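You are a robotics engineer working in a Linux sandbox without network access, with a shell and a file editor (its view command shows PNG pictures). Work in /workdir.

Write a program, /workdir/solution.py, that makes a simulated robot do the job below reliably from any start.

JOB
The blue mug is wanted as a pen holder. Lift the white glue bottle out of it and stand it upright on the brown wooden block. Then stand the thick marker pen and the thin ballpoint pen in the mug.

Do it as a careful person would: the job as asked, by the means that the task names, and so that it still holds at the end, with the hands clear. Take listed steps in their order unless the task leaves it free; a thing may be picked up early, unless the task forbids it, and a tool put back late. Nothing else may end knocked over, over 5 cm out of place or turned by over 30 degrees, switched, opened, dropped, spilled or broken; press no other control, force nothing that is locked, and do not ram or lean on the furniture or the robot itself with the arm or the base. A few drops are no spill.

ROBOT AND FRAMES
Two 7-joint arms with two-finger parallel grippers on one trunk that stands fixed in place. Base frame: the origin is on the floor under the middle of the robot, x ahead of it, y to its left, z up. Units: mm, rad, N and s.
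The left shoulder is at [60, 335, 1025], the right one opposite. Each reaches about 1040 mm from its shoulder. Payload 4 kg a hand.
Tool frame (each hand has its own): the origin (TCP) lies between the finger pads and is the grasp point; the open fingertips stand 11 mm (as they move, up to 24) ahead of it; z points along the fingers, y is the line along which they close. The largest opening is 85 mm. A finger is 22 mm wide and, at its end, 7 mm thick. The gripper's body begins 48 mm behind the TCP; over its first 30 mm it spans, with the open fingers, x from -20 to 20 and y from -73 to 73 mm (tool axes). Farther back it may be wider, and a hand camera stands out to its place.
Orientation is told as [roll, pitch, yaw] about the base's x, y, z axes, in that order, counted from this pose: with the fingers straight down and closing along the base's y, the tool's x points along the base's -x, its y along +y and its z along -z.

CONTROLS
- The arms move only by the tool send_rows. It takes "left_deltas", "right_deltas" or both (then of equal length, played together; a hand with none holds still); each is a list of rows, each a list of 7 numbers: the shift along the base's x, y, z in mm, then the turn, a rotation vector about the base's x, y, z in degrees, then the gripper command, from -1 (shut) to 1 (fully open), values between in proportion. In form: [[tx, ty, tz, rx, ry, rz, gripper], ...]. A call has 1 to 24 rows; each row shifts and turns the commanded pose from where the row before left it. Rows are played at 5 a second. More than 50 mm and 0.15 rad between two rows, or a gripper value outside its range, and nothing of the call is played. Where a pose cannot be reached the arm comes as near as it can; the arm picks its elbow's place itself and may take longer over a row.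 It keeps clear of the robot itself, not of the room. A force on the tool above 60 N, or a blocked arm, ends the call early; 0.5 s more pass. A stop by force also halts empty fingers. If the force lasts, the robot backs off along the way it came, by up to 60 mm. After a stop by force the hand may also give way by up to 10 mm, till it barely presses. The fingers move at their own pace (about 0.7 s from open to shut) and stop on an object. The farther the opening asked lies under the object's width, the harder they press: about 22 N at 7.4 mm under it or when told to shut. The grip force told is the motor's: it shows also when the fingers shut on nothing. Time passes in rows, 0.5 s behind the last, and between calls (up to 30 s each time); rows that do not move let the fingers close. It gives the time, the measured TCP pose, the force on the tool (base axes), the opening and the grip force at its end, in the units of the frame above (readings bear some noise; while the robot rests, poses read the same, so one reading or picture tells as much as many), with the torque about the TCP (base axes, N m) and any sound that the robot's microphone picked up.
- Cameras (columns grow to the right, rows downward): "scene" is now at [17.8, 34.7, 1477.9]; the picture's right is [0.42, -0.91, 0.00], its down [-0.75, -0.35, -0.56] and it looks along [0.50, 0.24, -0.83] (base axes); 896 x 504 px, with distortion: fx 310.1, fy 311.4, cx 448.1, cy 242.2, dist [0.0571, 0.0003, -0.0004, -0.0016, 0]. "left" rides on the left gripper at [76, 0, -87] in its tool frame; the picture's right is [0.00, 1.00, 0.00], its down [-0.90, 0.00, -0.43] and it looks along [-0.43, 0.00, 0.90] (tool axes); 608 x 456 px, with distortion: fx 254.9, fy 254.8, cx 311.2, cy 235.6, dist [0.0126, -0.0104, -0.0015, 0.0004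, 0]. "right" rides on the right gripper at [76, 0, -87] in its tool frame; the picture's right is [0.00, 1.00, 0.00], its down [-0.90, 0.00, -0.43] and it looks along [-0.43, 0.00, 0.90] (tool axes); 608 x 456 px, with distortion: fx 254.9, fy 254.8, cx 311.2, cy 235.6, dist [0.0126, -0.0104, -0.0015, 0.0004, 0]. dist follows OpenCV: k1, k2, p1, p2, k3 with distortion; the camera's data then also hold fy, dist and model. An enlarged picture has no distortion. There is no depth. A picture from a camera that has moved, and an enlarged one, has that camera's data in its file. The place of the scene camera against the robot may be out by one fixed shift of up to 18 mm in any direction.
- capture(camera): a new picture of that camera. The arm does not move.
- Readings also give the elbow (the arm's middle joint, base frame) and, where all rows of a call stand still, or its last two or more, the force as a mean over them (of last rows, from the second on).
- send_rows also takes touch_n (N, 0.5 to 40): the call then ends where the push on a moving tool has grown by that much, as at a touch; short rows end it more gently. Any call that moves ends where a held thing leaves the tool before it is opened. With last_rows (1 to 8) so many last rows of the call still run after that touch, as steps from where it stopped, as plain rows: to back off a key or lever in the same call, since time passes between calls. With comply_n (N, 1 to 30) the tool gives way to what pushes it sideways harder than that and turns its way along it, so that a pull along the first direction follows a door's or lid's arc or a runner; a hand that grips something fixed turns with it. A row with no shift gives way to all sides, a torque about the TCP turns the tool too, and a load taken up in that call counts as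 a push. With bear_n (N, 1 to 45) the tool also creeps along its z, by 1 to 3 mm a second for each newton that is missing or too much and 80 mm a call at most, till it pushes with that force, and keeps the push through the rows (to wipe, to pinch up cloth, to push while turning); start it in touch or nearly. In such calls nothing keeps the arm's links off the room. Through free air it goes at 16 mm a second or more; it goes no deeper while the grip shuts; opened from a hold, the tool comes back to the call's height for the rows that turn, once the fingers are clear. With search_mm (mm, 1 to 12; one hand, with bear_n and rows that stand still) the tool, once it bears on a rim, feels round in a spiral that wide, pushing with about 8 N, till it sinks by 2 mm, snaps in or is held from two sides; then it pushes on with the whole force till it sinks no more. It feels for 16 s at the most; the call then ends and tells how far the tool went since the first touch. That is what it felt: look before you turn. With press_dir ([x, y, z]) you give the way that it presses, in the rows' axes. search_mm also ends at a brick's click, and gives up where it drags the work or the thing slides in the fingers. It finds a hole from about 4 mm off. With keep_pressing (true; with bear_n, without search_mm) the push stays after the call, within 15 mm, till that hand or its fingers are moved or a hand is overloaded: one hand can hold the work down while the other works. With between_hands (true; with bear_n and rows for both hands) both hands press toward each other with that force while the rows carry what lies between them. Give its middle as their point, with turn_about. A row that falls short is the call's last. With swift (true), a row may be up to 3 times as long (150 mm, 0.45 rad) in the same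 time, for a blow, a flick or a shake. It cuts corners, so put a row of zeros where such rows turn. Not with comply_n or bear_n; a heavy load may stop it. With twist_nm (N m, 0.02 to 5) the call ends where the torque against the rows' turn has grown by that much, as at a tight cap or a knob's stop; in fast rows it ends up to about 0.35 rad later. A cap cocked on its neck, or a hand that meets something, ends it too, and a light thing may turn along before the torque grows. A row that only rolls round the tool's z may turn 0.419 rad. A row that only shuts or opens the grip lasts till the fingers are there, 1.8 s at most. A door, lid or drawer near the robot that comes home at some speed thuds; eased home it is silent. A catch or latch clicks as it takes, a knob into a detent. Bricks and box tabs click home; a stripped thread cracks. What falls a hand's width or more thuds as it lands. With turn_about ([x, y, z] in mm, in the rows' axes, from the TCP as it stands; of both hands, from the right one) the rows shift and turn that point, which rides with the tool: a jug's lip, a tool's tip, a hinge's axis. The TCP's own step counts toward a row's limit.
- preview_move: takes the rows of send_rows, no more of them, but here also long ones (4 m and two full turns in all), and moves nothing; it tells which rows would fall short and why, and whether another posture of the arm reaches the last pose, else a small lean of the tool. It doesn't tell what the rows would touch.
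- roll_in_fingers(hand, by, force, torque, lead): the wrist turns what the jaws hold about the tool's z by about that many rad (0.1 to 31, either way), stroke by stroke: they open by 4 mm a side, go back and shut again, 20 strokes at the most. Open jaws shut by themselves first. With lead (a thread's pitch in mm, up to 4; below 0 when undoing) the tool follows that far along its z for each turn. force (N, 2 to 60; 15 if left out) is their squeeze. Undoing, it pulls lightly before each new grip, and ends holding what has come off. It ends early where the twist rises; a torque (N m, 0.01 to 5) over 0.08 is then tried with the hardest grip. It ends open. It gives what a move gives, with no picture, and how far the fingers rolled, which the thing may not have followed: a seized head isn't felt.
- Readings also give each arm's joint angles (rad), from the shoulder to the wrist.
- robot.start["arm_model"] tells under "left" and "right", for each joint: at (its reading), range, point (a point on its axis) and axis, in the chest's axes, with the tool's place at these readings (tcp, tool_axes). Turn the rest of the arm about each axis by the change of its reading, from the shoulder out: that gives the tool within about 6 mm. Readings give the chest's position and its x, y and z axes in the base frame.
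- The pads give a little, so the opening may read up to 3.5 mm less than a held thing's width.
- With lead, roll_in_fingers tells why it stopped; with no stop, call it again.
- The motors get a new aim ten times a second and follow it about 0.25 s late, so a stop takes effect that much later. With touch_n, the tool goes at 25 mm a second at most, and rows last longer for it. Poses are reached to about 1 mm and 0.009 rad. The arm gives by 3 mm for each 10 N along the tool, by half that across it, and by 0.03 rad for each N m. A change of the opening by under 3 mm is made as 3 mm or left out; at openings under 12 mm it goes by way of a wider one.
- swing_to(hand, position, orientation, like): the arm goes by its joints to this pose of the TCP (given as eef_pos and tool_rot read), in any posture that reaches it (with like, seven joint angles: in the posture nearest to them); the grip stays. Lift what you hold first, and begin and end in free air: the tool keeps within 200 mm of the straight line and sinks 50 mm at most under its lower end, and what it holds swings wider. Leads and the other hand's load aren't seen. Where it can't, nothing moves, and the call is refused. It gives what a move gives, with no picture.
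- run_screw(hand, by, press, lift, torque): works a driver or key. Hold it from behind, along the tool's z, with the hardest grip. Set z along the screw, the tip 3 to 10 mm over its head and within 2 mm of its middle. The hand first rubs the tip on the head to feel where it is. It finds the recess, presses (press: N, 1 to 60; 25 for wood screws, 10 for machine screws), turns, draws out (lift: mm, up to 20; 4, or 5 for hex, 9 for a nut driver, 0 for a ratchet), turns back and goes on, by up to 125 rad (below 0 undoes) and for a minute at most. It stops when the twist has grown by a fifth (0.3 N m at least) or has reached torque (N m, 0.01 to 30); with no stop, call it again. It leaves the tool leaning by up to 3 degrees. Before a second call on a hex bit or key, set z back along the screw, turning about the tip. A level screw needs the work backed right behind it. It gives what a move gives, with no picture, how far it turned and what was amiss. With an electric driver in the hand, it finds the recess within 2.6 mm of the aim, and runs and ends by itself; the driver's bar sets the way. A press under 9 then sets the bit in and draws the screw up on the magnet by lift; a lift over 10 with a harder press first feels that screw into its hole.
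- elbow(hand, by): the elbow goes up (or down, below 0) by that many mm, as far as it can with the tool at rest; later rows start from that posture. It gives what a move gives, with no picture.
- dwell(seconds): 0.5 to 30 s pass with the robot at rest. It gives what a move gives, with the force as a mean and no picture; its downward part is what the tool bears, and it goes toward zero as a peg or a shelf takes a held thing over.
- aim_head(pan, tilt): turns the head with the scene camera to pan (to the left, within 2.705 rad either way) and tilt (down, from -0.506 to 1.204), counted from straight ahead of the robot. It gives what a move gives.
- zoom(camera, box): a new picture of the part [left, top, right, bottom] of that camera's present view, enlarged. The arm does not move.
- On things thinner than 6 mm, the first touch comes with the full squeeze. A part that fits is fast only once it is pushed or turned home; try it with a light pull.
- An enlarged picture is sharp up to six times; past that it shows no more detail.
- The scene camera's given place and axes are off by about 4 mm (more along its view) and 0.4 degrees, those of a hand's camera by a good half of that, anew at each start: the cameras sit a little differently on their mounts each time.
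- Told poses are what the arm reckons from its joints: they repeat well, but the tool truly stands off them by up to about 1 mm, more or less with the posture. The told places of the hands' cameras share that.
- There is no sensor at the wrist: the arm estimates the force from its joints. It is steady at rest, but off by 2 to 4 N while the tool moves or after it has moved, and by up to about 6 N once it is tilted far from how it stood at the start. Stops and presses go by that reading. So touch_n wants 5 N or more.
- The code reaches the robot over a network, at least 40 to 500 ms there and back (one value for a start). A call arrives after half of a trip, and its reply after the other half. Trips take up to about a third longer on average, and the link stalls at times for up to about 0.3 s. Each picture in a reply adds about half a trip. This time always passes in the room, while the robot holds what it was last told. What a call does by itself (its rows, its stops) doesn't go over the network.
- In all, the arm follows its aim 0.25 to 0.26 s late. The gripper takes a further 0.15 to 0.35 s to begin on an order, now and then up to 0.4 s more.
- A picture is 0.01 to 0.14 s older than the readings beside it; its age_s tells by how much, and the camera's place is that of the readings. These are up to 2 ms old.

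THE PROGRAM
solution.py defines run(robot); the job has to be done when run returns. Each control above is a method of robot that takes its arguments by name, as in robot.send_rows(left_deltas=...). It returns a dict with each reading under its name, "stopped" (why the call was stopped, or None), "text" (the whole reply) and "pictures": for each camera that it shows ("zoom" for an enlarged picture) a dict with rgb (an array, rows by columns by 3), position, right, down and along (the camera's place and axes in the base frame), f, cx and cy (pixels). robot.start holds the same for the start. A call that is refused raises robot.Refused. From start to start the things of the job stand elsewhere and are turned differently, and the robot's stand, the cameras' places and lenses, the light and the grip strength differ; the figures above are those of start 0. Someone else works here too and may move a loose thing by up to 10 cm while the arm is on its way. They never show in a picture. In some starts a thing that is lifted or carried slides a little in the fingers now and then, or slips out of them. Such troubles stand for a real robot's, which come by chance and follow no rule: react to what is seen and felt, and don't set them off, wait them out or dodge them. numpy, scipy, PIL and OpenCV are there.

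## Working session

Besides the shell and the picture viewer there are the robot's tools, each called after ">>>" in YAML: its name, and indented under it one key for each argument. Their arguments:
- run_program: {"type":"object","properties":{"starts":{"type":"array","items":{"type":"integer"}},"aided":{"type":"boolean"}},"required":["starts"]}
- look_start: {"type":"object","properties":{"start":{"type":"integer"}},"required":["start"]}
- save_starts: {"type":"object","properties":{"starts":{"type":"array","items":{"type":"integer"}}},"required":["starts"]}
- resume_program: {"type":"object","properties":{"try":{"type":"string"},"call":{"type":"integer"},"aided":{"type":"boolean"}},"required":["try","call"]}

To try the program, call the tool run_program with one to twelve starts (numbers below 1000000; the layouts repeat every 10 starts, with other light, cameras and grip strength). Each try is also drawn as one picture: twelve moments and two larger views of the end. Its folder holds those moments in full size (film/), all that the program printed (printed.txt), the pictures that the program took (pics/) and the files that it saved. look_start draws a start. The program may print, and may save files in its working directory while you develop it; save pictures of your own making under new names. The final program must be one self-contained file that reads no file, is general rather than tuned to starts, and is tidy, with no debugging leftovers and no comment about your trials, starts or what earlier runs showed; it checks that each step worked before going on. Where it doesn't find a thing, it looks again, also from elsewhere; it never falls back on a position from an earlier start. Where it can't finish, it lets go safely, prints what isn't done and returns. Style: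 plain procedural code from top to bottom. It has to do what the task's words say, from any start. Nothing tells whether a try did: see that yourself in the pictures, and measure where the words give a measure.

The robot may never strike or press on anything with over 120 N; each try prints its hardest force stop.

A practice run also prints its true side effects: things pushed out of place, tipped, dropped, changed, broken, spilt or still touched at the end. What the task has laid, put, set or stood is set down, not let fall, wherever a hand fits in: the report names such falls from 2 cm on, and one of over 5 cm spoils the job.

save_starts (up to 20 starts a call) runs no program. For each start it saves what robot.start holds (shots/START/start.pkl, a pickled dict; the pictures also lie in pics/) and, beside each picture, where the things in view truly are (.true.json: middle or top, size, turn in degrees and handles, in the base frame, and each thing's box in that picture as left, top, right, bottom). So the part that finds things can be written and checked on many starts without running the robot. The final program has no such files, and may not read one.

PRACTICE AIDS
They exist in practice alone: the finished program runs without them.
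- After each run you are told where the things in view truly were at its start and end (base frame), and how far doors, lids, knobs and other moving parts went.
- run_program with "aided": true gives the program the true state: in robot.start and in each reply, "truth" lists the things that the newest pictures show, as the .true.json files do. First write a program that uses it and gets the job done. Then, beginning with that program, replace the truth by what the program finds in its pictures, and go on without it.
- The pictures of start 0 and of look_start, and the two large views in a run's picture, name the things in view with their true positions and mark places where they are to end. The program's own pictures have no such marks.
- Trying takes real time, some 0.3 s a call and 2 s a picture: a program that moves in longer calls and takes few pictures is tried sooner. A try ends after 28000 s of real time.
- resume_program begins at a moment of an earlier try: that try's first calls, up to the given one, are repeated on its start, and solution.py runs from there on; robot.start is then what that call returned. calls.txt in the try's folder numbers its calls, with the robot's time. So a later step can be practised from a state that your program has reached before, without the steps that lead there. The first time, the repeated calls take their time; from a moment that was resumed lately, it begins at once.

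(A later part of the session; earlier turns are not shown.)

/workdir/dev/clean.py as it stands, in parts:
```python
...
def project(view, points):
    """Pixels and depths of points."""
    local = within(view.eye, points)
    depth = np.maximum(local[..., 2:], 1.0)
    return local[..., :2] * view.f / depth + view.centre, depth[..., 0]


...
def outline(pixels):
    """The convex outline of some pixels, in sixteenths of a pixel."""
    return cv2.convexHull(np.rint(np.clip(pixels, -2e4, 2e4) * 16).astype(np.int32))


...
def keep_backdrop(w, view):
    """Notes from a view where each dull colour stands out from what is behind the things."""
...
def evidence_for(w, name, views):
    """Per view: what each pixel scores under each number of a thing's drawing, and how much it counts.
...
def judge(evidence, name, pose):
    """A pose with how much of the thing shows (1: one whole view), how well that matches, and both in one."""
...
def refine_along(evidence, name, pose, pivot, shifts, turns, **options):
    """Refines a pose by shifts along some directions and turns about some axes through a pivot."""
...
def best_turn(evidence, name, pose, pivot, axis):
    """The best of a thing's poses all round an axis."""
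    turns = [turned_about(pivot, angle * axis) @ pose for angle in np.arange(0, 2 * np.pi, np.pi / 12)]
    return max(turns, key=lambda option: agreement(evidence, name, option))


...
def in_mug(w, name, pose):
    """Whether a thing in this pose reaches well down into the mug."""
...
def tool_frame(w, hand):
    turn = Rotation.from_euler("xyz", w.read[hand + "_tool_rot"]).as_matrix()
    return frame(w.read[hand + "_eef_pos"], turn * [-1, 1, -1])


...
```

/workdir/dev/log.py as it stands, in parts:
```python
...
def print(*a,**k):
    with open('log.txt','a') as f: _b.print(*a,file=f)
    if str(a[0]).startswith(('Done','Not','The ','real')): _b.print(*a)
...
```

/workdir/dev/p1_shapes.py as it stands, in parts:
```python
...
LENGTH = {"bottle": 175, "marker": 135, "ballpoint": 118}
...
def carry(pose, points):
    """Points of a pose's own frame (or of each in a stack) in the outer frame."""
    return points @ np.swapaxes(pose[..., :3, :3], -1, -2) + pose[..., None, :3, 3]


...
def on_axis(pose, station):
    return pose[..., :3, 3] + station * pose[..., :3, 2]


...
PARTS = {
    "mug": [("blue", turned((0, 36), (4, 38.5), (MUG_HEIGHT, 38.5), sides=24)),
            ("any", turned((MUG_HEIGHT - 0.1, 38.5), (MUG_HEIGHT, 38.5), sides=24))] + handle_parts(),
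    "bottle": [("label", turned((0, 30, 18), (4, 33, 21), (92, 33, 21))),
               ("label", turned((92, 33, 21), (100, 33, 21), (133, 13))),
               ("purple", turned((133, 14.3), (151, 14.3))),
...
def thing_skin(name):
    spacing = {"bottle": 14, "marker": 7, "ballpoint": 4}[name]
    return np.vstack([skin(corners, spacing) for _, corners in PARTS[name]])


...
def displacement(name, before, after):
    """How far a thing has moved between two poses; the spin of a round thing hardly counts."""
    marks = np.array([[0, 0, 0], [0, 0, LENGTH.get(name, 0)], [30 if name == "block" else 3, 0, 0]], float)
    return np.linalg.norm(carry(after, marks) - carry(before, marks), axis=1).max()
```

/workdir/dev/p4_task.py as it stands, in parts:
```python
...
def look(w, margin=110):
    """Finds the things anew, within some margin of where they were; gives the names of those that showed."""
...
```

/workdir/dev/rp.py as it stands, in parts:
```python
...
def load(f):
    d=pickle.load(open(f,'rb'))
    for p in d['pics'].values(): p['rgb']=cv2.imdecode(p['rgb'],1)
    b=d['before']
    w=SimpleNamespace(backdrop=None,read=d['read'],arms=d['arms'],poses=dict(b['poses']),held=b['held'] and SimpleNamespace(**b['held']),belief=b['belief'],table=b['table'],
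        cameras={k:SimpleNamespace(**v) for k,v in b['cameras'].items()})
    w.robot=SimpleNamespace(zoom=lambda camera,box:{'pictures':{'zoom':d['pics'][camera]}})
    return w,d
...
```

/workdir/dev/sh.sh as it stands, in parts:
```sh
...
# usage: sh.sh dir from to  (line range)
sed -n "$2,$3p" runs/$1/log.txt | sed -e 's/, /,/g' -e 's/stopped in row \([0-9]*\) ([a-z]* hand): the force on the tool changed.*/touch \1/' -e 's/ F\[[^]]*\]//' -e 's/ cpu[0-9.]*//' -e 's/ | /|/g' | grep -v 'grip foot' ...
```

>>> run_program:
  starts: [149,150,152,153,154,155,156,157,158,159,161,162]

```text
start 149: the program ran to its end; ended at 296 s after 162 calls; force stops 0; side effects: none; picture: runs/038_start149/film.png
truly, at the start (base frame, mm): glue bottle middle [770.0, 70.0, 859.0], turned -90.0 degrees; burnishing block middle [852.0, -129.0, 776.0], turned 46.0 degrees; marker pen middle [681.0, 182.0, 774.0], turned 1.0 degrees; mug middle [770.0, 52.0, 812.0], turned -90.0 degrees; ballpoint pen middle [670.0, -90.0, 769.0], turned -90.0 degrees
truly, at the end (base frame, mm): glue bottle middle [854.0, -128.0, 874.0], turned -116.0 degrees; burnishing block middle [852.0, -129.0, 776.0], turned 46.0 degrees; marker pen middle [786.0, 80.0, 839.0], turned -152.0 degrees; mug middle [770.0, 52.0, 812.0], turned -90.0 degrees; ballpoint pen middle [780.0, 50.0, 831.0], turned 26.0 degrees; scrubbing brush middle [707.0, -260.0, 802.0], turned 0.0 degrees
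truly, parts that move: desk lamp switch slides from 0 (shut) to 2 (open) mm: -0 at the start, -0 to -0 on the way, -0 at the end
Done: the glue bottle stands on the block, and both pens stand in the mug.
real 529 cpu 81

start 150: the program ran to its end; ended at 289 s after 138 calls; force stops 0; side effects: none; picture: runs/038_start150/film.png
truly, at the start (base frame, mm): glue bottle middle [770.0, 120.0, 859.0], turned -90.0 degrees; burnishing block middle [834.0, -59.0, 776.0], turned -85.0 degrees; marker pen middle [594.0, -38.0, 774.0], turned -115.0 degrees; mug middle [770.0, 102.0, 812.0], turned -90.0 degrees; ballpoint pen middle [670.0, -40.0, 769.0], turned -90.0 degrees
truly, at the end (base frame, mm): glue bottle middle [835.0, -59.0, 874.0], turned -99.0 degrees; burnishing block middle [834.0, -59.0, 776.0], turned -85.0 degrees; marker pen middle [792.0, 125.0, 839.0], turned -158.0 degrees; mug middle [770.0, 102.0, 812.0], turned -90.0 degrees; ballpoint pen middle [752.0, 109.0, 829.0], turned 19.0 degrees; scrubbing brush middle [707.0, -210.0, 802.0], turned 0.0 degrees
truly, parts that move: desk lamp switch slides from 0 (shut) to 2 (open) mm: -0 at the start, -0 to -0 on the way, -0 at the end
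Done: the glue bottle stands on the block, and both pens stand in the mug.
real 455 cpu 68

start 152: the program ran to its end; ended at 283 s after 136 calls; force stops 0; side effects: none; picture: runs/038_start152/film.png
truly, at the start (base frame, mm): glue bottle middle [820.0, 70.0, 859.0], turned -90.0 degrees; burnishing block middle [917.0, 100.0, 776.0], turned -85.0 degrees; marker pen middle [641.0, -152.0, 774.0], turned 123.0 degrees; mug middle [820.0, 52.0, 812.0], turned -90.0 degrees; ballpoint pen middle [720.0, -90.0, 769.0], turned -90.0 degrees
truly, at the end (base frame, mm): glue bottle middle [916.0, 101.0, 874.0], turned -86.0 degrees; burnishing block middle [917.0, 100.0, 776.0], turned -85.0 degrees; marker pen middle [825.0, 89.0, 840.0], turned 69.0 degrees; mug middle [820.0, 52.0, 812.0], turned -90.0 degrees; ballpoint pen middle [836.0, 61.0, 828.0], turned 175.0 degrees; scrubbing brush middle [757.0, -260.0, 802.0], turned 0.0 degrees
Done: the glue bottle stands on the block, and both pens stand in the mug.
real 463 cpu 72

start 153: the program ran to its end; ended at 273 s after 130 calls; force stops 0; side effects: none; picture: runs/038_start153/film.png
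truly, at the start (base frame, mm): glue bottle middle [720.0, 70.0, 859.0], turned -90.0 degrees; burnishing block middle [715.0, -96.0, 776.0], turned -92.0 degrees; marker pen middle [561.0, -74.0, 774.0], turned 60.0 degrees; mug middle [720.0, 52.0, 812.0], turned -90.0 degrees; ballpoint pen middle [620.0, -90.0, 769.0], turned -90.0 degrees; scrubbing brush middle [657.0, -260.0, 802.0], turned 0.0 degrees
truly, at the end (base frame, mm): glue bottle middle [717.0, -98.0, 874.0], turned -101.0 degrees; burnishing block middle [715.0, -96.0, 776.0], turned -92.0 degrees; marker pen middle [734.0, 85.0, 839.0], turned -140.0 degrees; mug middle [720.0, 52.0, 812.0], turned -90.0 degrees; ballpoint pen middle [737.0, 65.0, 827.0], turned -136.0 degrees; scrubbing brush middle [657.0, -260.0, 802.0], turned 0.0 degrees; belt blank middle [690.0, 456.0, 737.0], its own corners [[1100.0, 463.0, 770.0], [486.0, 473.0, 771.0], [466.0, 453.0, 489.0], [1010.0, 433.0, 773.0]], 100% lying open; belt blank middle [703.0, 433.0, 733.0], its own corners [[1125.0, 423.0, 761.0], [496.0, 471.0, 765.0], [486.0, 376.0, 491.0], [1036.0, 398.0, 769.0]], 100% lying open; belt blank middle [687.0, 447.0, 726.0], its own corners [[1102.0, 452.0, 761.0], [476.0, 438.0, 618.0], [482.0, 370.0, 459.0], [1015.0, 421.0, 772.0]], 100% lying open; belt blank middle [702.0, 460.0, 734.0], its own corners [[1127.0, 455.0, 762.0], [471.0, 423.0, 489.0], [470.0, 405.0, 494.0], [1035.0, 434.0, 770.0]], 100% lying open; belt blank middle [723.0, 438.0, 731.0], its own corners [[1180.0, 431.0, 761.0], [491.0, 474.0, 764.0], [484.0, 380.0, 473.0], [1119.0, 413.0, 766.0]], 100% lying open; belt blank middle [703.0, 432.0, 718.0], its own corners [[1143.0, 408.0, 761.0], [492.0, 462.0, 761.0], [488.0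, 434.0, 418.0], [1083.0, 389.0, 761.0]], 100% lying open; belt blank middle [692.0, 498.0, 717.0], its own corners [[1063.0, 488.0, 772.0], [424.0, 524.0, 695.0], [422.0, 495.0, 389.0], [1152.0, 460.0, 766.0]], 100% lying open; belt blank middle [670.0, 447.0, 692.0], its own corners [[1093.0, 437.0, 769.0], [452.0, 493.0, 588.0], [455.0, 462.0, 319.0], [761.0, 398.0, 766.0]], 100% lying open; belt blank middle [721.0, 471.0, 730.0], its own corners [[1180.0, 467.0, 761.0], [470.0, 444.0, 463.0], [470.0, 426.0, 466.0], [1029.0, 449.0, 770.0]], 100% lying open
Done: the glue bottle stands on the block, and both pens stand in the mug.
real 437 cpu 65

start 154: the program ran to its end; ended at 349 s after 158 calls; force stops 0; side effects: mug tipped; mug was pushed out of place; picture: runs/038_start154/film.png
truly, at the start (base frame, mm): glue bottle middle [720.0, 20.0, 859.0], turned -90.0 degrees; burnishing block middle [748.0, -173.0, 776.0], turned 145.0 degrees; marker pen middle [566.0, 81.0, 774.0], turned 114.0 degrees; mug middle [720.0, 2.0, 812.0], turned -90.0 degrees; ballpoint pen middle [620.0, -140.0, 769.0], turned -90.0 degrees
truly, at the end (base frame, mm): glue bottle middle [747.0, -173.0, 874.0], turned -68.0 degrees; burnishing block middle [748.0, -173.0, 776.0], turned 145.0 degrees; marker pen middle [633.0, 43.0, 779.0], turned -44.0 degrees; mug middle [642.0, 8.0, 796.0], turned -136.0 degrees; ballpoint pen middle [587.0, 157.0, 769.0], turned 61.0 degrees; scrubbing brush middle [657.0, -310.0, 802.0], turned 0.0 degrees; belt blank middle [690.0, 406.0, 737.0], its own corners [[1100.0, 414.0, 770.0], [486.0, 424.0, 771.0], [466.0, 403.0, 489.0], [1010.0, 383.0, 773.0]], 100% lying open; belt blank middle [687.0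, 397.0, 726.0], its own corners [[1102.0, 402.0, 761.0], [476.0, 388.0, 618.0], [482.0, 320.0, 459.0], [1015.0, 371.0, 772.0]], 100% lying open; belt blank middle [702.0, 410.0, 734.0], its own corners [[1127.0, 405.0, 762.0], [471.0, 373.0, 489.0], [470.0, 355.0, 494.0], [1035.0, 384.0, 770.0]], 100% lying open; belt blank middle [703.0, 383.0, 733.0], its own corners [[1125.0, 373.0, 761.0], [496.0, 421.0, 765.0], [486.0, 326.0, 491.0], [1036.0, 348.0, 769.0]], 100% lying open; belt blank middle [692.0, 448.0, 717.0], its own corners [[1063.0, 439.0, 772.0], [424.0, 474.0, 695.0], [422.0, 445.0, 389.0], [1152.0, 410.0, 766.0]], 100% lying open; belt blank middle [723.0, 389.0, 731.0], its own corners [[1180.0, 382.0, 761.0], [491.0, 424.0, 764.0], [484.0, 330.0, 473.0], [1119.0, 363.0, 766.0]], 100% lying open; belt blank middle [701.0, 457.0, 718.0], its own corners [[1164.0, 472.0, 768.0], [425.0, 475.0, 404.0], [425.0, 457.0, 403.0], [983.0, 432.0, 770.0]], 100% lying open; belt blank middle [670.0, 397.0, 692.0], its own corners [[1093.0, 387.0, 769.0], [452.0, 443.0, 588.0], [455.0, 412.0, 319.0], [761.0, 348.0, 766.0]], 100% lying open; belt blank middle [692.0, 434.0, 718.0], its own corners [[707.0, 456.0, 766.0], [465.0, 437.0, 540.0], [470.0, 406.0, 410.0], [1044.0, 409.0, 770.0]], 100% lying open; belt blank middle [703.0, 382.0, 718.0], its own corners [[1143.0, 358.0, 761.0], [492.0, 412.0, 761.0], [488.0, 384.0, 418.0], [1083.0, 340.0, 761.0]], 100% lying open
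Not done, or not to be seen: the marker to the mug, the ballpoint to the mug
real 534 cpu 88

start 155: the program ran to its end; ended at 274 s after 145 calls; force stops 0; side effects: none; picture: runs/038_start155/film.png
truly, at the start (base frame, mm): glue bottle middle [820.0, 70.0, 859.0], turned -90.0 degrees; burnishing block middle [887.0, -125.0, 776.0], turned 177.0 degrees; marker pen middle [634.0, -50.0, 774.0], turned 72.0 degrees; mug middle [820.0, 52.0, 812.0], turned -90.0 degrees; ballpoint pen middle [720.0, -90.0, 769.0], turned -90.0 degrees; scrubbing brush middle [757.0, -260.0, 802.0], turned 0.0 degrees
truly, at the end (base frame, mm): glue bottle middle [890.0, -125.0, 874.0], turned -132.0 degrees; burnishing block middle [887.0, -125.0, 776.0], turned 177.0 degrees; marker pen middle [828.0, 90.0, 839.0], turned -124.0 degrees; mug middle [820.0, 52.0, 812.0], turned -90.0 degrees; ballpoint pen middle [826.0, 46.0, 830.0], turned 98.0 degrees; scrubbing brush middle [757.0, -260.0, 802.0], turned 0.0 degrees
truly, parts that move: desk lamp switch slides from 0 (shut) to 2 (open) mm: -0 at the start, -0 to -0 on the way, -0 at the end
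Done: the glue bottle stands on the block, and both pens stand in the mug.
real 474 cpu 74

start 156: the program ran to its end; ended at 306 s after 138 calls; force stops 0; side effects: none; picture: runs/038_start156/film.png
truly, at the start (base frame, mm): glue bottle middle [770.0, 20.0, 859.0], turned -90.0 degrees; burnishing block middle [894.0, -84.0, 776.0], turned 98.0 degrees; marker pen middle [585.0, 33.0, 774.0], turned -83.0 degrees; mug middle [770.0, 2.0, 812.0], turned -90.0 degrees; ballpoint pen middle [670.0, -140.0, 769.0], turned -90.0 degrees
truly, at the end (base frame, mm): glue bottle middle [894.0, -82.0, 874.0], turned -91.0 degrees; burnishing block middle [894.0, -84.0, 776.0], turned 97.0 degrees; marker pen middle [786.0, 9.0, 839.0], turned 153.0 degrees; mug middle [770.0, 2.0, 812.0], turned -90.0 degrees; ballpoint pen middle [765.0, 13.0, 822.0], turned 128.0 degrees; scrubbing brush middle [707.0, -310.0, 802.0], turned 0.0 degrees; belt blank middle [740.0, 406.0, 737.0], its own corners [[1150.0, 414.0, 770.0], [536.0, 424.0, 771.0], [516.0, 403.0, 489.0], [1060.0, 383.0, 773.0]], 100% lying open; belt blank middle [737.0, 397.0, 726.0], its own corners [[1152.0, 402.0, 761.0], [526.0, 388.0, 618.0], [532.0, 320.0, 459.0], [1065.0, 371.0, 772.0]], 100% lying open
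truly, parts that move: desk lamp switch slides from 0 (shut) to 2 (open) mm: -0 at the start, -0 to -0 on the way, -0 at the end; kitchen scale tare button slides from 0 (shut) to 2 (open) mm: -0 at the start, -0 to -0 on the way, -0 at the end
Done: the glue bottle stands on the block, and both pens stand in the mug.
real 494 cpu 75

start 157: the program ran to its end; ended at 223 s after 127 calls; force stops 0; side effects: none; picture: runs/038_start157/film.png
truly, at the start (base frame, mm): glue bottle middle [770.0, 20.0, 859.0], turned -90.0 degrees; burnishing block middle [832.0, -177.0, 776.0], turned 155.0 degrees; marker pen middle [631.0, 42.0, 774.0], turned -123.0 degrees; mug middle [770.0, 2.0, 812.0], turned -90.0 degrees; ballpoint pen middle [670.0, -140.0, 769.0], turned -90.0 degrees; scrubbing brush middle [707.0, -310.0, 802.0], turned 0.0 degrees
truly, at the end (base frame, mm): glue bottle middle [832.0, -177.0, 874.0], turned -136.0 degrees; burnishing block middle [832.0, -177.0, 776.0], turned 155.0 degrees; marker pen middle [783.0, 4.0, 839.0], turned -45.0 degrees; mug middle [770.0, 2.0, 812.0], turned -90.0 degrees; ballpoint pen middle [746.0, 15.0, 830.0], turned 22.0 degrees; scrubbing brush middle [707.0, -310.0, 802.0], turned 0.0 degrees; belt blank middle [740.0, 406.0, 737.0], its own corners [[1150.0, 413.0, 770.0], [536.0, 423.0, 771.0], [516.0, 403.0, 489.0], [1060.0, 383.0, 773.0]], 100% lying open; belt blank middle [737.0, 397.0, 726.0], its own corners [[1152.0, 402.0, 761.0], [526.0, 388.0, 618.0], [532.0, 320.0, 459.0], [1065.0, 371.0, 772.0]], 100% lying open
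truly, parts that move: desk lamp switch slides from 0 (shut) to 2 (open) mm: -0 at the start, -0 to -0 on the way, -0 at the end
Done: the glue bottle stands on the block, and both pens stand in the mug.
real 416 cpu 65

start 158: the program ran to its end; ended at 272 s after 126 calls; force stops 0; side effects: none; picture: runs/038_start158/film.png
truly, at the start (base frame, mm): glue bottle middle [820.0, 120.0, 859.0], turned -90.0 degrees; burnishing block middle [918.0, -76.0, 776.0], turned 91.0 degrees; marker pen middle [652.0, 195.0, 774.0], turned 74.0 degrees; mug middle [820.0, 102.0, 812.0], turned -90.0 degrees; ballpoint pen middle [720.0, -40.0, 769.0], turned -90.0 degrees
truly, at the end (base frame, mm): glue bottle middle [918.0, -74.0, 874.0], turned -89.0 degrees; burnishing block middle [918.0, -76.0, 776.0], turned 91.0 degrees; marker pen middle [840.0, 112.0, 840.0], turned 168.0 degrees; mug middle [820.0, 102.0, 812.0], turned -90.0 degrees; ballpoint pen middle [831.0, 141.0, 830.0], turned -135.0 degrees; scrubbing brush middle [757.0, -210.0, 802.0], turned 0.0 degrees
truly, parts that move: desk lamp switch slides from 0 (shut) to 2 (open) mm: -0 at the start, -0 to -0 on the way, -0 at the end
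Done: the glue bottle stands on the block, and both pens stand in the mug.
real 461 cpu 70

start 159: the program ran to its end; ended at 405 s after 210 calls; force stops 0; side effects: none; picture: runs/038_start159/film.png
truly, at the start (base frame, mm): glue bottle middle [770.0, 70.0, 859.0], turned -90.0 degrees; burnishing block middle [852.0, -129.0, 776.0], turned 46.0 degrees; marker pen middle [681.0, 182.0, 774.0], turned 1.0 degrees; mug middle [770.0, 52.0, 812.0], turned -90.0 degrees; ballpoint pen middle [670.0, -90.0, 769.0], turned -90.0 degrees
truly, at the end (base frame, mm): glue bottle middle [854.0, -128.0, 874.0], turned -107.0 degrees; burnishing block middle [852.0, -129.0, 776.0], turned 46.0 degrees; marker pen middle [772.0, 80.0, 839.0], turned 42.0 degrees; mug middle [769.0, 52.0, 812.0], turned -90.0 degrees; ballpoint pen middle [748.0, 56.0, 830.0], turned 17.0 degrees; scrubbing brush middle [707.0, -260.0, 802.0], turned 0.0 degrees
truly, parts that move: desk lamp switch slides from 0 (shut) to 2 (open) mm: -0 at the start, -0 to -0 on the way, -0 at the end
The bottle has slid down and hangs by its nozzle.
The bottle is not held well enough to be carried.
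The ballpoint has left the fingers.
Done: the glue bottle stands on the block, and both pens stand in the mug.
real 624 cpu 111

start 161: the program ran to its end; ended at 428 s after 228 calls; force stops 0; side effects: none; picture: runs/038_start161/film.png
truly, at the start (base frame, mm): glue bottle middle [820.0, 120.0, 859.0], turned -90.0 degrees; burnishing block middle [866.0, -79.0, 776.0], turned -21.0 degrees; marker pen middle [677.0, 226.0, 774.0], turned -153.0 degrees; mug middle [820.0, 102.0, 812.0], turned -90.0 degrees; ballpoint pen middle [720.0, -40.0, 769.0], turned -90.0 degrees; scrubbing brush middle [757.0, -210.0, 802.0], turned 0.0 degrees
truly, at the end (base frame, mm): glue bottle middle [868.0, -79.0, 874.0], turned -57.0 degrees; burnishing block middle [866.0, -79.0, 776.0], turned -21.0 degrees; marker pen middle [824.0, 100.0, 839.0], turned -89.0 degrees; mug middle [820.0, 102.0, 812.0], turned -90.0 degrees; ballpoint pen middle [831.0, 121.0, 822.0], turned 109.0 degrees; scrubbing brush middle [757.0, -210.0, 802.0], turned 0.0 degrees
truly, parts that move: desk lamp switch slides from 0 (shut) to 2 (open) mm: -0 at the start, -0 to -0 on the way, -0 at the end
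The marker has left the fingers.
The marker has left the fingers.
The marker has left the fingers.
The ballpoint has left the fingers.
Done: the glue bottle stands on the block, and both pens stand in the mug.
real 626 cpu 116

start 162: the program ran to its end; ended at 233 s after 132 calls; force stops 0; side effects: none; picture: runs/038_start162/film.png
truly, at the start (base frame, mm): glue bottle middle [820.0, 70.0, 859.0], turned -90.0 degrees; burnishing block middle [917.0, 100.0, 776.0], turned -85.0 degrees; marker pen middle [641.0, -152.0, 774.0], turned 123.0 degrees; mug middle [820.0, 52.0, 812.0], turned -90.0 degrees; ballpoint pen middle [720.0, -90.0, 769.0], turned -90.0 degrees
truly, at the end (base frame, mm): glue bottle middle [919.0, 101.0, 874.0], turned -81.0 degrees; burnishing block middle [917.0, 100.0, 776.0], turned -85.0 degrees; marker pen middle [826.0, 62.0, 839.0], turned 31.0 degrees; mug middle [820.0, 52.0, 812.0], turned -90.0 degrees; ballpoint pen middle [821.0, 94.0, 830.0], turned -51.0 degrees; scrubbing brush middle [757.0, -260.0, 802.0], turned 0.0 degrees
truly, parts that move: desk lamp switch slides from 0 (shut) to 2 (open) mm: -0 at the start, -0 to -0 on the way, -0 at the end
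Done: the glue bottle stands on the block, and both pens stand in the mug.
real 466 cpu 72
```

```bash
cd /workdir; grep -n "CLOSE_IN" runs/038_start154/log.txt; sed -n '75,175p' runs/038_start154/log.txt | sed -e 's/, /,/g' -e 's/stopped in row \([0-9]*\) ([a-z]* hand): the force on the tool changed.*/touch \1/' -e 's/ cpu[0-9.]*//' -e 's/ | /|/g' | cut -c1-220
```

```text
5:CLOSE_IN {'bottle'} None
17:CLOSE_IN {'block'} bottle
34:CLOSE_IN {'marker'} None
50:CLOSE_IN {'mug'} marker
69:CLOSE_IN {'ballpoint'} None
86:CLOSE_IN {'mug'} ballpoint
93:CLOSE_IN set() ballpoint
   t193 l n19 [620,-87,837,89,0,-36] w28.9 F[0.1,0.2,0.0] q[0.3,1.0,-0.1,1.2,-0.6,0.8,-1.5]  
LOOK14 tb765.5 |mug m0.88 s0.3|bot m0.75 s1.8|blo m0.86 s1.7|mar m0.81 s0.5|bal m0.71 s2.4
  plan left cost1.94 goal[620,-86,792,90,0,-36] ('left',-1,36,0,20) 
   t199 l n1 [620,-86,838,90,0,-36] w28.9 F[0.3,-0.1,0.0] q[0.3,1.0,-0.1,1.2,-0.6,0.8,-1.5]  
   t202 l n9 [621,-85,803,90,0,-36] w28.9 F[0.4,1.1,-0.1] q[0.3,1.0,-0.2,1.2,-0.7,0.8,-1.5]  
   t206 l n24 [621,-85,791,89,0,-36] w28.9 F[0.8,1.6,1.2] q[0.3,1.1,-0.2,1.2,-0.7,0.8,-1.5] STOP touch 18
   t208 l n2 [620,-86,793,89,0,-36] w28.9 F[1.3,1.0,0.3] q[0.3,1.0,-0.2,1.2,-0.7,0.8,-1.5]  
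   t209 l n1 [620,-86,793,89,0,-36] w9.2 F[1.4,1.0,0.2] q[0.3,1.0,-0.2,1.2,-0.7,0.8,-1.5]  
   t211 l n4 [620,-86,818,89,0,-36] w9.2 F[-0.5,0.1,-1.5] q[0.3,1.0,-0.1,1.2,-0.7,0.8,-1.5]  
LOOK15 tb765.5 |mug m0.87 s0.3|bot m0.74 s1.8|blo m0.85 s1.7|mar m0.83 s0.7|bal held m0.61 s1.8 @[620,-142,795] y-91 e0
   grip foot [-79.8   0.   85.7] top [15.7  0.  16.3] axis [-46.4  -0.   33.7]
CLOSE_IN {'mug'} ballpoint
  plan left cost4.36 goal[712,-2,895,15,-1,52]  [ 41.8  -1.1   2.5   9.4 -19.1   7.2]
   t222 l n24 [655,-6,934,49,-1,22] w9.2 F[0.5,0.0,-0.5] q[0.8,1.0,0.3,0.7,0.1,1.4,-1.5]  
   t226 l n15 [717,1,1048,16,-1,52] w8.8 F[-0.3,-1.0,0.9] q[1.0,0.7,0.5,1.2,0.6,0.8,-1.3]  
LOOK16 tb765.5 |mug m0.90 s1.8|bot m0.77 s1.8|blo m0.86 s0.8|mar m0.75 s0.8|bal held m0.48 s0.2 @[708,0,1076] y-171 e77
   grip foot [ 53.8  -1.  -69.9] top [-20.5  -1.   21.8] axis [ 36.1  -0.  -44.5]
  NO PLAN
CLOSE_IN set() ballpoint
  plan left cost1.79 goal[562,114,791,61,0,-38]  [  76.4    0.  -103.2  -77.5  189.2    0. ]
   t240 l n24 [633,62,865,33,-1,3] w9.2 F[-1.5,1.0,0.8] q[0.5,0.9,0.1,1.0,-0.0,1.2,-1.0]  
   t244 l n15 [563,114,816,61,0,-37] w9.2 F[0.7,0.2,1.2] q[0.0,1.0,-0.2,1.3,-0.5,1.2,-0.9]  
LOOK17 tb765.5 |mug UNSEEN m0.19 s1.4 @[663,23,765] y-92 e90|bot m0.77 s1.6|blo m0.89 s0.9|mar UNSEEN m-1.00 s1.5|bal held m0.07 s0.1 @[576,139,825] y61 e14
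   grip foot [ 53.8  -1.  -69.9] top [-20.5  -1.   21.8] axis [ 36.1  -0.  -44.5]
  plan left cost1.09 goal[562,114,791,61,0,-38]  [  76.4    0.  -103.2  -77.5  189.2    0. ]
   t252 l n2 [562,114,826,61,0,-38] w8.8 F[0.1,1.0,-1.1] q[0.0,1.0,-0.2,1.3,-0.5,1.2,-0.9]  
   t254 l n6 [563,113,804,61,0,-38] w8.8 F[0.3,-0.4,2.1] q[0.0,1.0,-0.2,1.3,-0.5,1.2,-0.9]  
   t258 l n24 [563,114,791,61,0,-38] w8.8 F[-0.4,-0.3,1.3] q[0.0,1.0,-0.2,1.3,-0.5,1.2,-0.9] STOP touch 18
   t260 l n1 [563,114,791,61,0,-38] w20.8 F[-0.3,0.1,0.3] q[0.0,1.0,-0.2,1.3,-0.5,1.2,-0.9]  
   t263 l n10 [572,130,842,61,0,-38] w20.8 F[0.7,0.6,-1.7] q[-0.0,1.0,-0.1,1.2,-0.5,1.3,-0.9]  
   t269 l n24 [483,330,1070,-45,0,50] w20.8 F[1.0,0.3,-0.3] q[-1.1,0.1,-0.6,2.0,-1.0,1.0,1.9]  
   t270 l n1 [480,340,1079,-50,0,55] w20.8 F[0.4,0.0,-0.6] q[-1.2,0.2,-0.6,2.0,-1.0,1.1,2.0]  
   t272 l n1 [480,340,1079,-50,0,55] w85.2 F[0.7,-0.2,-0.6] q[-1.2,0.2,-0.6,2.0,-1.0,1.1,2.0]  
   SWING elbow left [-1.2,0.2,-0.6,2.0,-1.0,1.1,2.0] None
LOOK18 tb765.5 |mug m0.52 s1.9 @[667,14,765] y169 e90|bot m0.78 s2.1|blo m0.88 s1.1|mar UNSEEN m-1.00 s1.8|bal m0.36 s2.9 @[584,151,770] y61 e0
LOOK19 tb765.4 |mug m0.58 s2.2|bot m0.74 s2.4|blo m0.87 s1.2|mar UNSEEN m-1.00 s2.0|bal UNSEEN m0.30 s1.8
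   t288 l n10 [660,130,1091,-25,0,25] w85.2 F[0.3,-0.1,0.9] q[0.3,0.5,0.0,1.2,-0.1,1.1,0.2]  
LOOK20 tb765.3 |mug m0.64 s2.0|bot m0.74 s2.4|blo m0.88 s1.6|mar UNSEEN m-1.00 s2.0|bal UNSEEN m0.27 s2.0
   t295 l n10 [479,340,1080,-50,0,55] w85.2 F[0.3,-0.9,-0.5] q[-1.2,0.2,-0.6,2.0,-1.0,1.1,2.0]  
   t298 r n10 [660,-130,1090,25,0,25] w85.2 F[-0.8,0.9,0.9] q[0.4,0.5,0.1,1.2,-0.1,1.0,0.2]  
LOOK21 tb765.3 |mug m0.54 s1.8 @[677,9,765] y170 e90|bot m0.75 s2.2|blo m0.83 s1.1|mar UNSEEN m-0.99 s2.2|bal m0.36 s2.2
   t306 r n10 [480,-339,1081,50,0,55] w85.2 F[-0.9,1.1,0.2] q[-1.1,0.2,-0.5,2.0,-1.0,1.1,2.0]  
   t310 l n10 [760,331,1080,-65,0,45] w85.2 F[0.3,0.5,0.0] q[-0.4,0.9,-0.4,0.7,-0.5,1.4,1.4]  
LOOK22 tb765.3 |mug m0.62 s2.4 @[665,12,765] y-175 e90|bot m0.69 s2.7|blo m0.80 s1.4|mar UNSEEN m-0.99 s2.1|bal UNSEEN m0.05 s1.8
   t317 l n10 [480,340,1080,-50,0,55] w85.2 F[0.6,0.1,0.7] q[-1.2,0.2,-0.6,2.0,-1.0,1.1,2.0]  
   t321 r n10 [759,-330,1081,65,0,45] w85.2 F[-2.6,1.0,1.2] q[-0.4,0.9,-0.3,0.7,-0.5,1.4,1.4]  
LOOK23 tb765.4 |mug m0.44 s2.2 @[670,6,765] y163 e90|bot m0.75 s2.3|blo m0.79 s1.2|mar UNSEEN m-0.99 s2.1|bal m0.44 s2.0
   t329 r n10 [482,-339,1079,50,0,55] w85.2 F[-2.4,1.5,1.1] q[-1.1,0.2,-0.5,2.0,-1.0,1.1,2.0]  
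   t332 l n8 [520,120,1120,-30,0,10] w85.2 F[-0.2,0.5,-0.5] q[0.2,0.4,-0.4,1.2,0.1,1.4,-0.0]  
LOOK24 tb765.2 |mug m0.70 s2.1|bot m0.75 s2.0|blo m0.87 s1.2|mar UNSEEN m-0.99 s2.6|bal m0.39 s2.0
   t339 l n8 [481,339,1079,-50,0,55] w85.2 F[0.7,-0.3,0.8] q[-1.2,0.2,-0.6,2.0,-1.0,1.1,2.0]  
   t342 r n8 [520,-120,1120,30,0,10] w85.2 F[-0.7,0.2,0.4] q[0.2,0.4,-0.3,1.2,0.1,1.4,0.0]  
LOOK25 tb765.3 |mug m0.65 s1.9|bot m0.77 s1.9|blo m0.84 s1.1|mar UNSEEN m-0.99 s1.9|bal m0.43 s2.2
   t349 r n8 [480,-340,1080,50,0,55] w85.2 F[-0.5,2.9,0.5] q[-1.1,0.2,-0.5,2.0,-1.0,1.1,2.0]  
Not done,or not to be seen: the marker to the mug,the ballpoint to the mug
real 534 88
```

View /workdir/runs/038_start154/film.png

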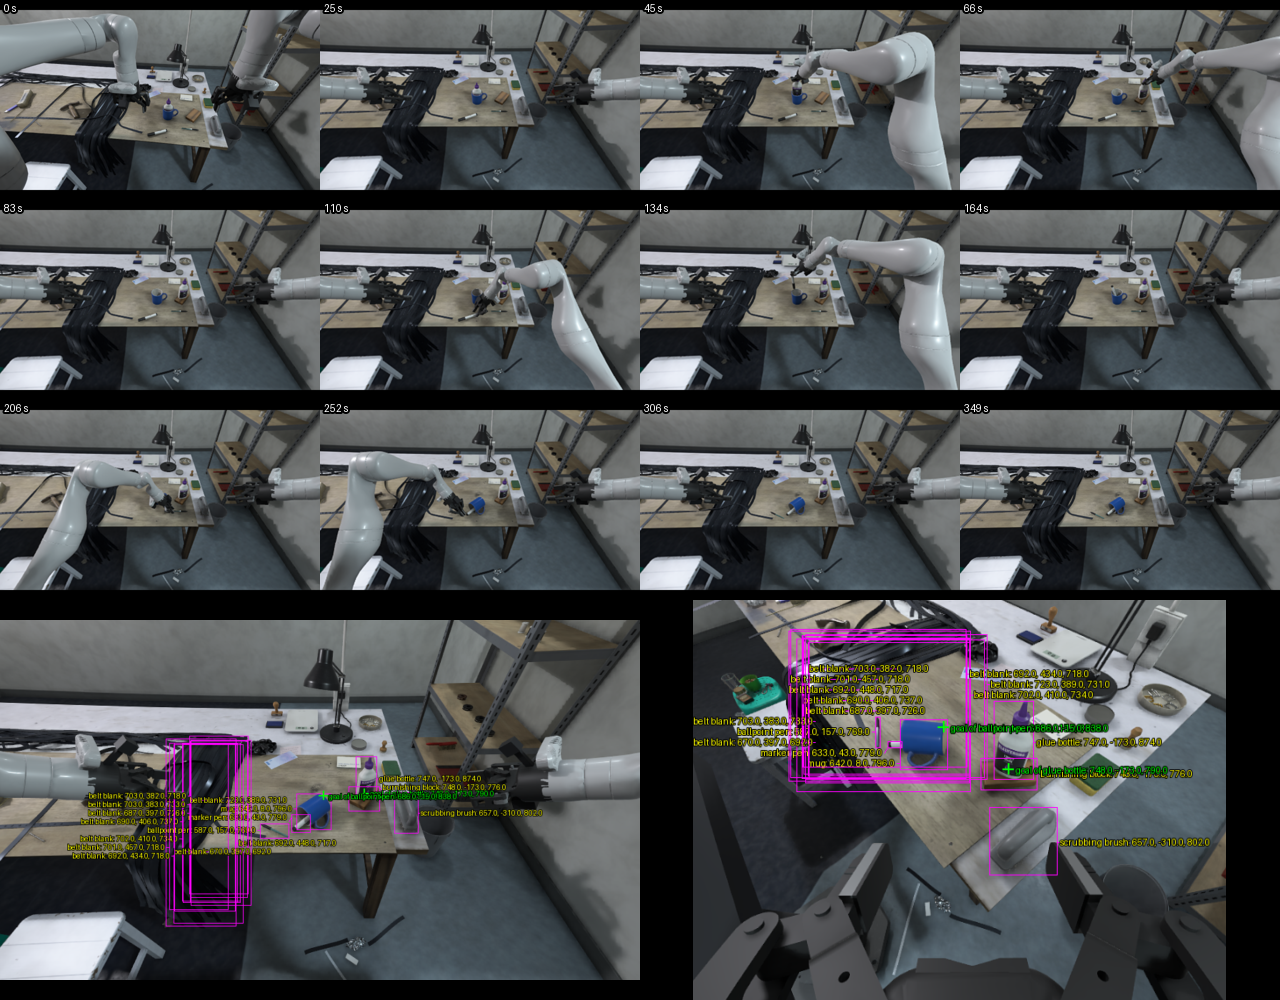

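View /workdir/runs/038_start154/look16.jpg

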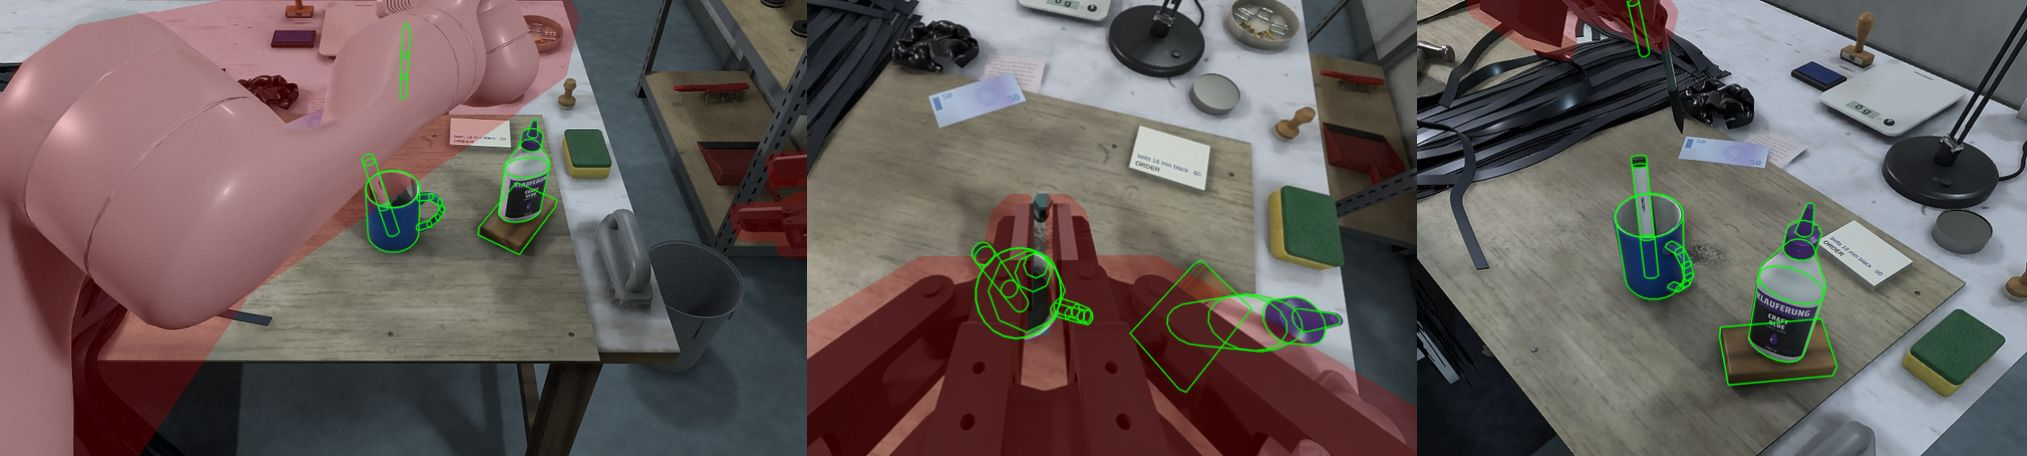

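```bash
cd /workdir; cat > dev/fh.py <<'E'
exec(open('dev/rp.py').read())
def run_to(run,n):
    w0,d=load(f'runs/{run}/look01.pkl'); w0.missed=[]; seen=look(w0); keep_backdrop(w0,w0.views[0])
    w,d=load(f'runs/{run}/look{n:02d}.pkl'); w.missed=[]; w.backdrop=w0.backdrop
    return w,d
_fh=find_held
def find_held(w,views):
    name, tool = w.held.name, tool_frame(w, w.held.hand)
    ev = evidence_for(w, name, views); pads, axes = on_axis(tool, 15), tool[:3, :3].T; pose=w.poses[name]
    fits=[judge(ev,name,pose),refine_along(ev, name, pose, pads, axes, axes[1]),refine_along(ev, name, best_turn(ev, name, pose, pads, axes[1]), pads, axes, axes[1])]
    for f in fits:
        g=np.linalg.inv(tool)@f.pose
        print(f'm{f.match:.2f} s{f.shown:.2f} merit{f.merit:.3f}',g[:3,3],on_axis(g,LENGTH[name]),[f'{e[0].camera} m{j.match:.2f} s{j.shown:.2f}' for e in ev for j in [judge([e],name,f.pose)]])
    ims=[]
    for v in views:
        im=D['pics'][v.camera]['rgb'][...,::-1].copy(); px=project(v,carry(pose,thing_skin(name)))[0]; c=px.mean(0); r=max(np.ptp(px,axis=0).max()*0.8,30)
        M=np.array([[200/r,0,200-c[0]*200/r],[0,200/r,200-c[1]*200/r]]); im=cv2.warpAffine(im,M,(400,400),flags=cv2.INTER_CUBIC)
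        col=cv2.warpAffine(np.uint8(np.dstack([v.colours['teal'],v.colours['black'],~v.free*2.-1])*127+127),M,(400,400))
        for _,cs in PARTS[name]:
            o=outline(project(v,carry(pose,cs))[0]@M[:,:2].T+M[:,2]); cv2.polylines(col,[o],True,(255,255,255),1,shift=4); cv2.polylines(im,[o],True,(0,255,0),1,shift=4)
        ims.append(np.vstack([im,col]))
    cv2.imwrite('my/fh.png',np.hstack(ims))
    _fh(w,views)
w,D=run_to(sys.argv[1],int(sys.argv[2])); look(w)
E
python dev/fh.py 038_start154 16
```

```text
m-0.78 s0.92 merit-0.991 [15.7  0.  16.3] [-79.8   0.   85.7] ['scene m0.30 s0.00', 'left m-0.41 s0.79', 'right m-0.87 s0.73']
m0.42 s0.69 merit0.081 [15.8 -0.5  9.1] [-51.8  -0.5 105.9] ['scene m0.30 s0.00', 'left m0.55 s0.78', 'right m0.40 s0.63']
m0.59 s0.38 merit0.107 [-20.5  -1.   21.8] [ 53.8  -1.  -69.9] ['scene m0.30 s0.00', 'left m0.67 s0.29', 'right m0.29 s0.15']
```

View /workdir/my/fh.png

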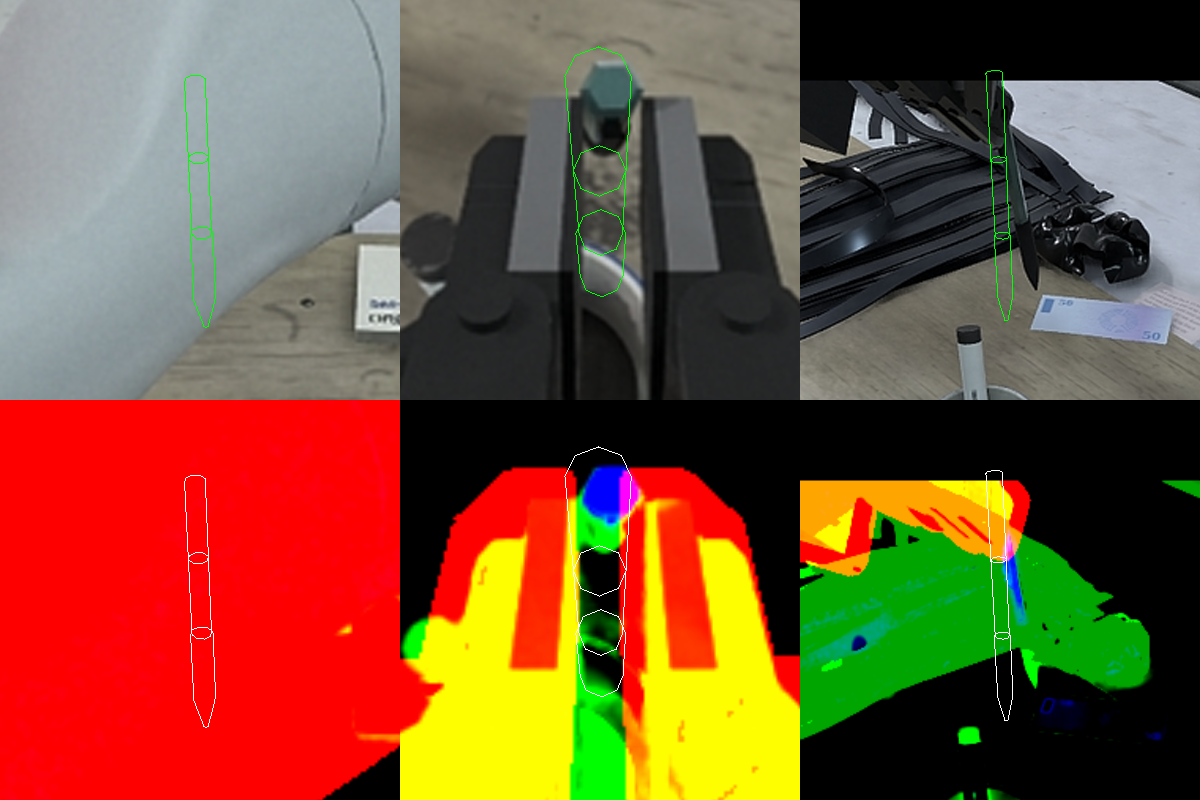

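```bash
cd /workdir; cat > dev/hs.py <<'E'
exec(open('dev/rp.py').read())
import re
n=0
for f in sorted(glob.glob('runs/0[23]*_start*/log.txt')):
    if int(f[5:8])<27: continue
    for l in open(f):
        m=re.match(r'LOOK(\d+).* (\w+) held m([-\d.]+) s([\d.]+)',l)
        if not m: continue
        d=pickle.load(open(f[:-7]+f'look{int(m[1]):02d}.pkl','rb')); h=d['before']['held']
        if not h or h['name'] not in d['after']: continue
        w=SimpleNamespace(read=d['read'],poses=d['after']); exp=tool_frame(w,h['hand'])@h['grip']; n+=1
        disp=displacement(h['name'],exp,d['after'][h['name']]); inm=in_mug(w,h['name'],exp)
        if disp>12 or (float(m[3])<0.38 and not inm): print(f[5:-8],m[1],m[2],'m',m[3],'s',m[4],f'disp{disp:.0f}','inmug' if inm else '',f'z{exp[2,3]:.0f}')
print(n)
E
python dev/hs.py
```

```text
027_start102 20 bal m 0.33 s 1.4 disp0  z793
027_start102 22 bal m 0.29 s 0.9 disp0  z1003
027_start103 12 mar m 0.25 s 1.1 disp0  z1019
027_start103 19 bal m 0.27 s 0.9 disp0  z1002
027_start104 10 mar m 0.37 s 1.2 disp3  z1019
027_start104 17 bal m 0.34 s 0.8 disp0  z1003
027_start105 12 mar m 0.24 s 1.1 disp0  z1020
027_start105 18 bal m 0.28 s 1.1 disp0  z1049
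027_start107 27 bal m 0.31 s 0.8 disp0  z1003
027_start108 10 mar m 0.29 s 1.0 disp0  z1021
027_start109 10 mar m 0.20 s 1.1 disp0  z1021
029_start121 21 bal m -0.33 s 0.4 disp0  z795
029_start121 25 bal m 0.16 s 0.3 disp0  z794
029_start122 17 bal m 0.35 s 1.2 disp0  z1049
029_start124 10 mar m 0.31 s 1.1 disp0  z1020
029_start125 16 bal m 0.26 s 1.3 disp0  z1051
029_start125 17 bal m 0.24 s 0.9 disp0  z1003
029_start128 16 mar m 0.35 s 1.0 disp7  z1021
029_start128 22 bal m 0.33 s 1.7 disp5  z1050
029_start131 20 bal m 0.17 s 0.3 disp0  z821
029_start131 21 bal m 0.11 s 0.3 disp0  z821
029_start131 22 bal m 0.07 s 0.3 disp0  z821
029_start131 23 bal m 0.20 s 0.3 disp0  z821
029_start131 24 bal m 0.13 s 0.3 disp0  z821
036_start131 22 bal m 0.30 s 0.8 disp0  z1002
036_start134 17 bal m 0.32 s 0.8 disp0  z1003
036_start135 17 bal m 0.34 s 0.9 disp0  z1002
036_start345 12 mar m 0.63 s 1.9 disp26  z800
036_start345 16 mar m 0.56 s 1.9 disp24  z799
036_start345 21 mar m 0.12 s 1.1 disp0  z1020
036_start345 30 bal m 0.36 s 1.1 disp6  z1050
036_start345 31 bal m 0.26 s 0.8 disp0  z1002
037_start141 31 bal m 0.33 s 0.8 disp0  z1003
037_start142 6 bot m 0.59 s 1.9 disp21  z870
037_start143 12 mar m 0.30 s 1.2 disp0  z1020
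037_start144 17 bal m 0.16 s 0.8 disp0  z1002
037_start145 9 bot m 0.70 s 0.8 disp22  z830
038_start153 10 mar m 0.24 s 1.2 disp0  z1019
038_start154 16 bal m 0.48 s 0.2 disp205  z1050
038_start154 17 bal m 0.07 s 0.1 disp0  z811
038_start155 10 mar m 0.29 s 1.1 disp0  z1021
038_start155 19 bal m 0.34 s 1.2 disp0  z1051
038_start155 20 bal m 0.32 s 0.9 disp0  z1003
038_start159 12 mar m 0.05 s 1.1 disp0  z1020
038_start159 28 bal m 0.35 s 0.7 disp0  z1003
038_start161 19 mar m 0.63 s 1.6 disp39  z888
636
```

```bash
cd /workdir; python dev/fh.py 038_start159 12; cp my/fh.png my/fh1.png; python dev/fh.py 036_start345 21; cp my/fh.png my/fh2.png;  python dev/fh.py 037_start144 17; python - <<'E'
import cv2,numpy as np
ims=[cv2.imread(f'/workdir/my/{n}.png') for n in ('fh1','fh2','fh')]
cv2.imwrite('/workdir/my/fh3.png',np.vstack([cv2.resize(np.hstack([i[:400],i[400:]]),(1800,300),interpolation=cv2.INTER_AREA) for i in ims]))
E
```

```text
m0.05 s1.06 merit-0.261 [15.8  1.5  9.3] [-93.2   1.5  89.1] ['scene m-0.07 s0.61', 'left m0.07 s0.60', 'right m0.15 s0.85']
m0.30 s1.07 merit-0.004 [13.9  1.  12.4] [-90.2   1.   98.4] ['scene m0.30 s0.62', 'left m0.32 s0.64', 'right m0.21 s0.87']
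m0.30 s0.00 merit0.000 [-7.1  1.5 30.2] [  13.5    1.5 -103.3] ['scene m0.30 s0.00', 'left m0.30 s0.00', 'right m0.30 s0.00']
m0.12 s1.07 merit-0.195 [18.5  0.   9.9] [-98.5   0.   77.4] ['scene m0.17 s0.60', 'left m0.14 s0.63', 'right m0.02 s0.88']
m0.31 s1.01 merit0.013 [16.1  4.  12.7] [-96.1   4.   87.8] ['scene m0.21 s0.61', 'left m0.42 s0.62', 'right m0.06 s0.78']
m0.30 s0.00 merit0.000 [-8.4  4.  32.2] [  17.9    4.  -100.2] ['scene m0.30 s0.00', 'left m0.30 s0.00', 'right m0.30 s0.00']
m0.16 s0.78 merit-0.108 [17.3  0.  17.3] [-76.9   0.   88.4] ['scene m0.30 s0.00', 'left m0.10 s0.78', 'right m0.19 s0.54']
m0.24 s0.73 merit-0.047 [16.3  1.  14.2] [-75.4   1.   88.4] ['scene m0.30 s0.00', 'left m0.26 s0.72', 'right m0.22 s0.53']
m0.28 s0.25 merit-0.005 [-13.3   0.   21.3] [ 59.3   0.  -71.8] ['scene m0.30 s0.00', 'left m0.83 s0.18', 'right m-0.60 s0.10']
```

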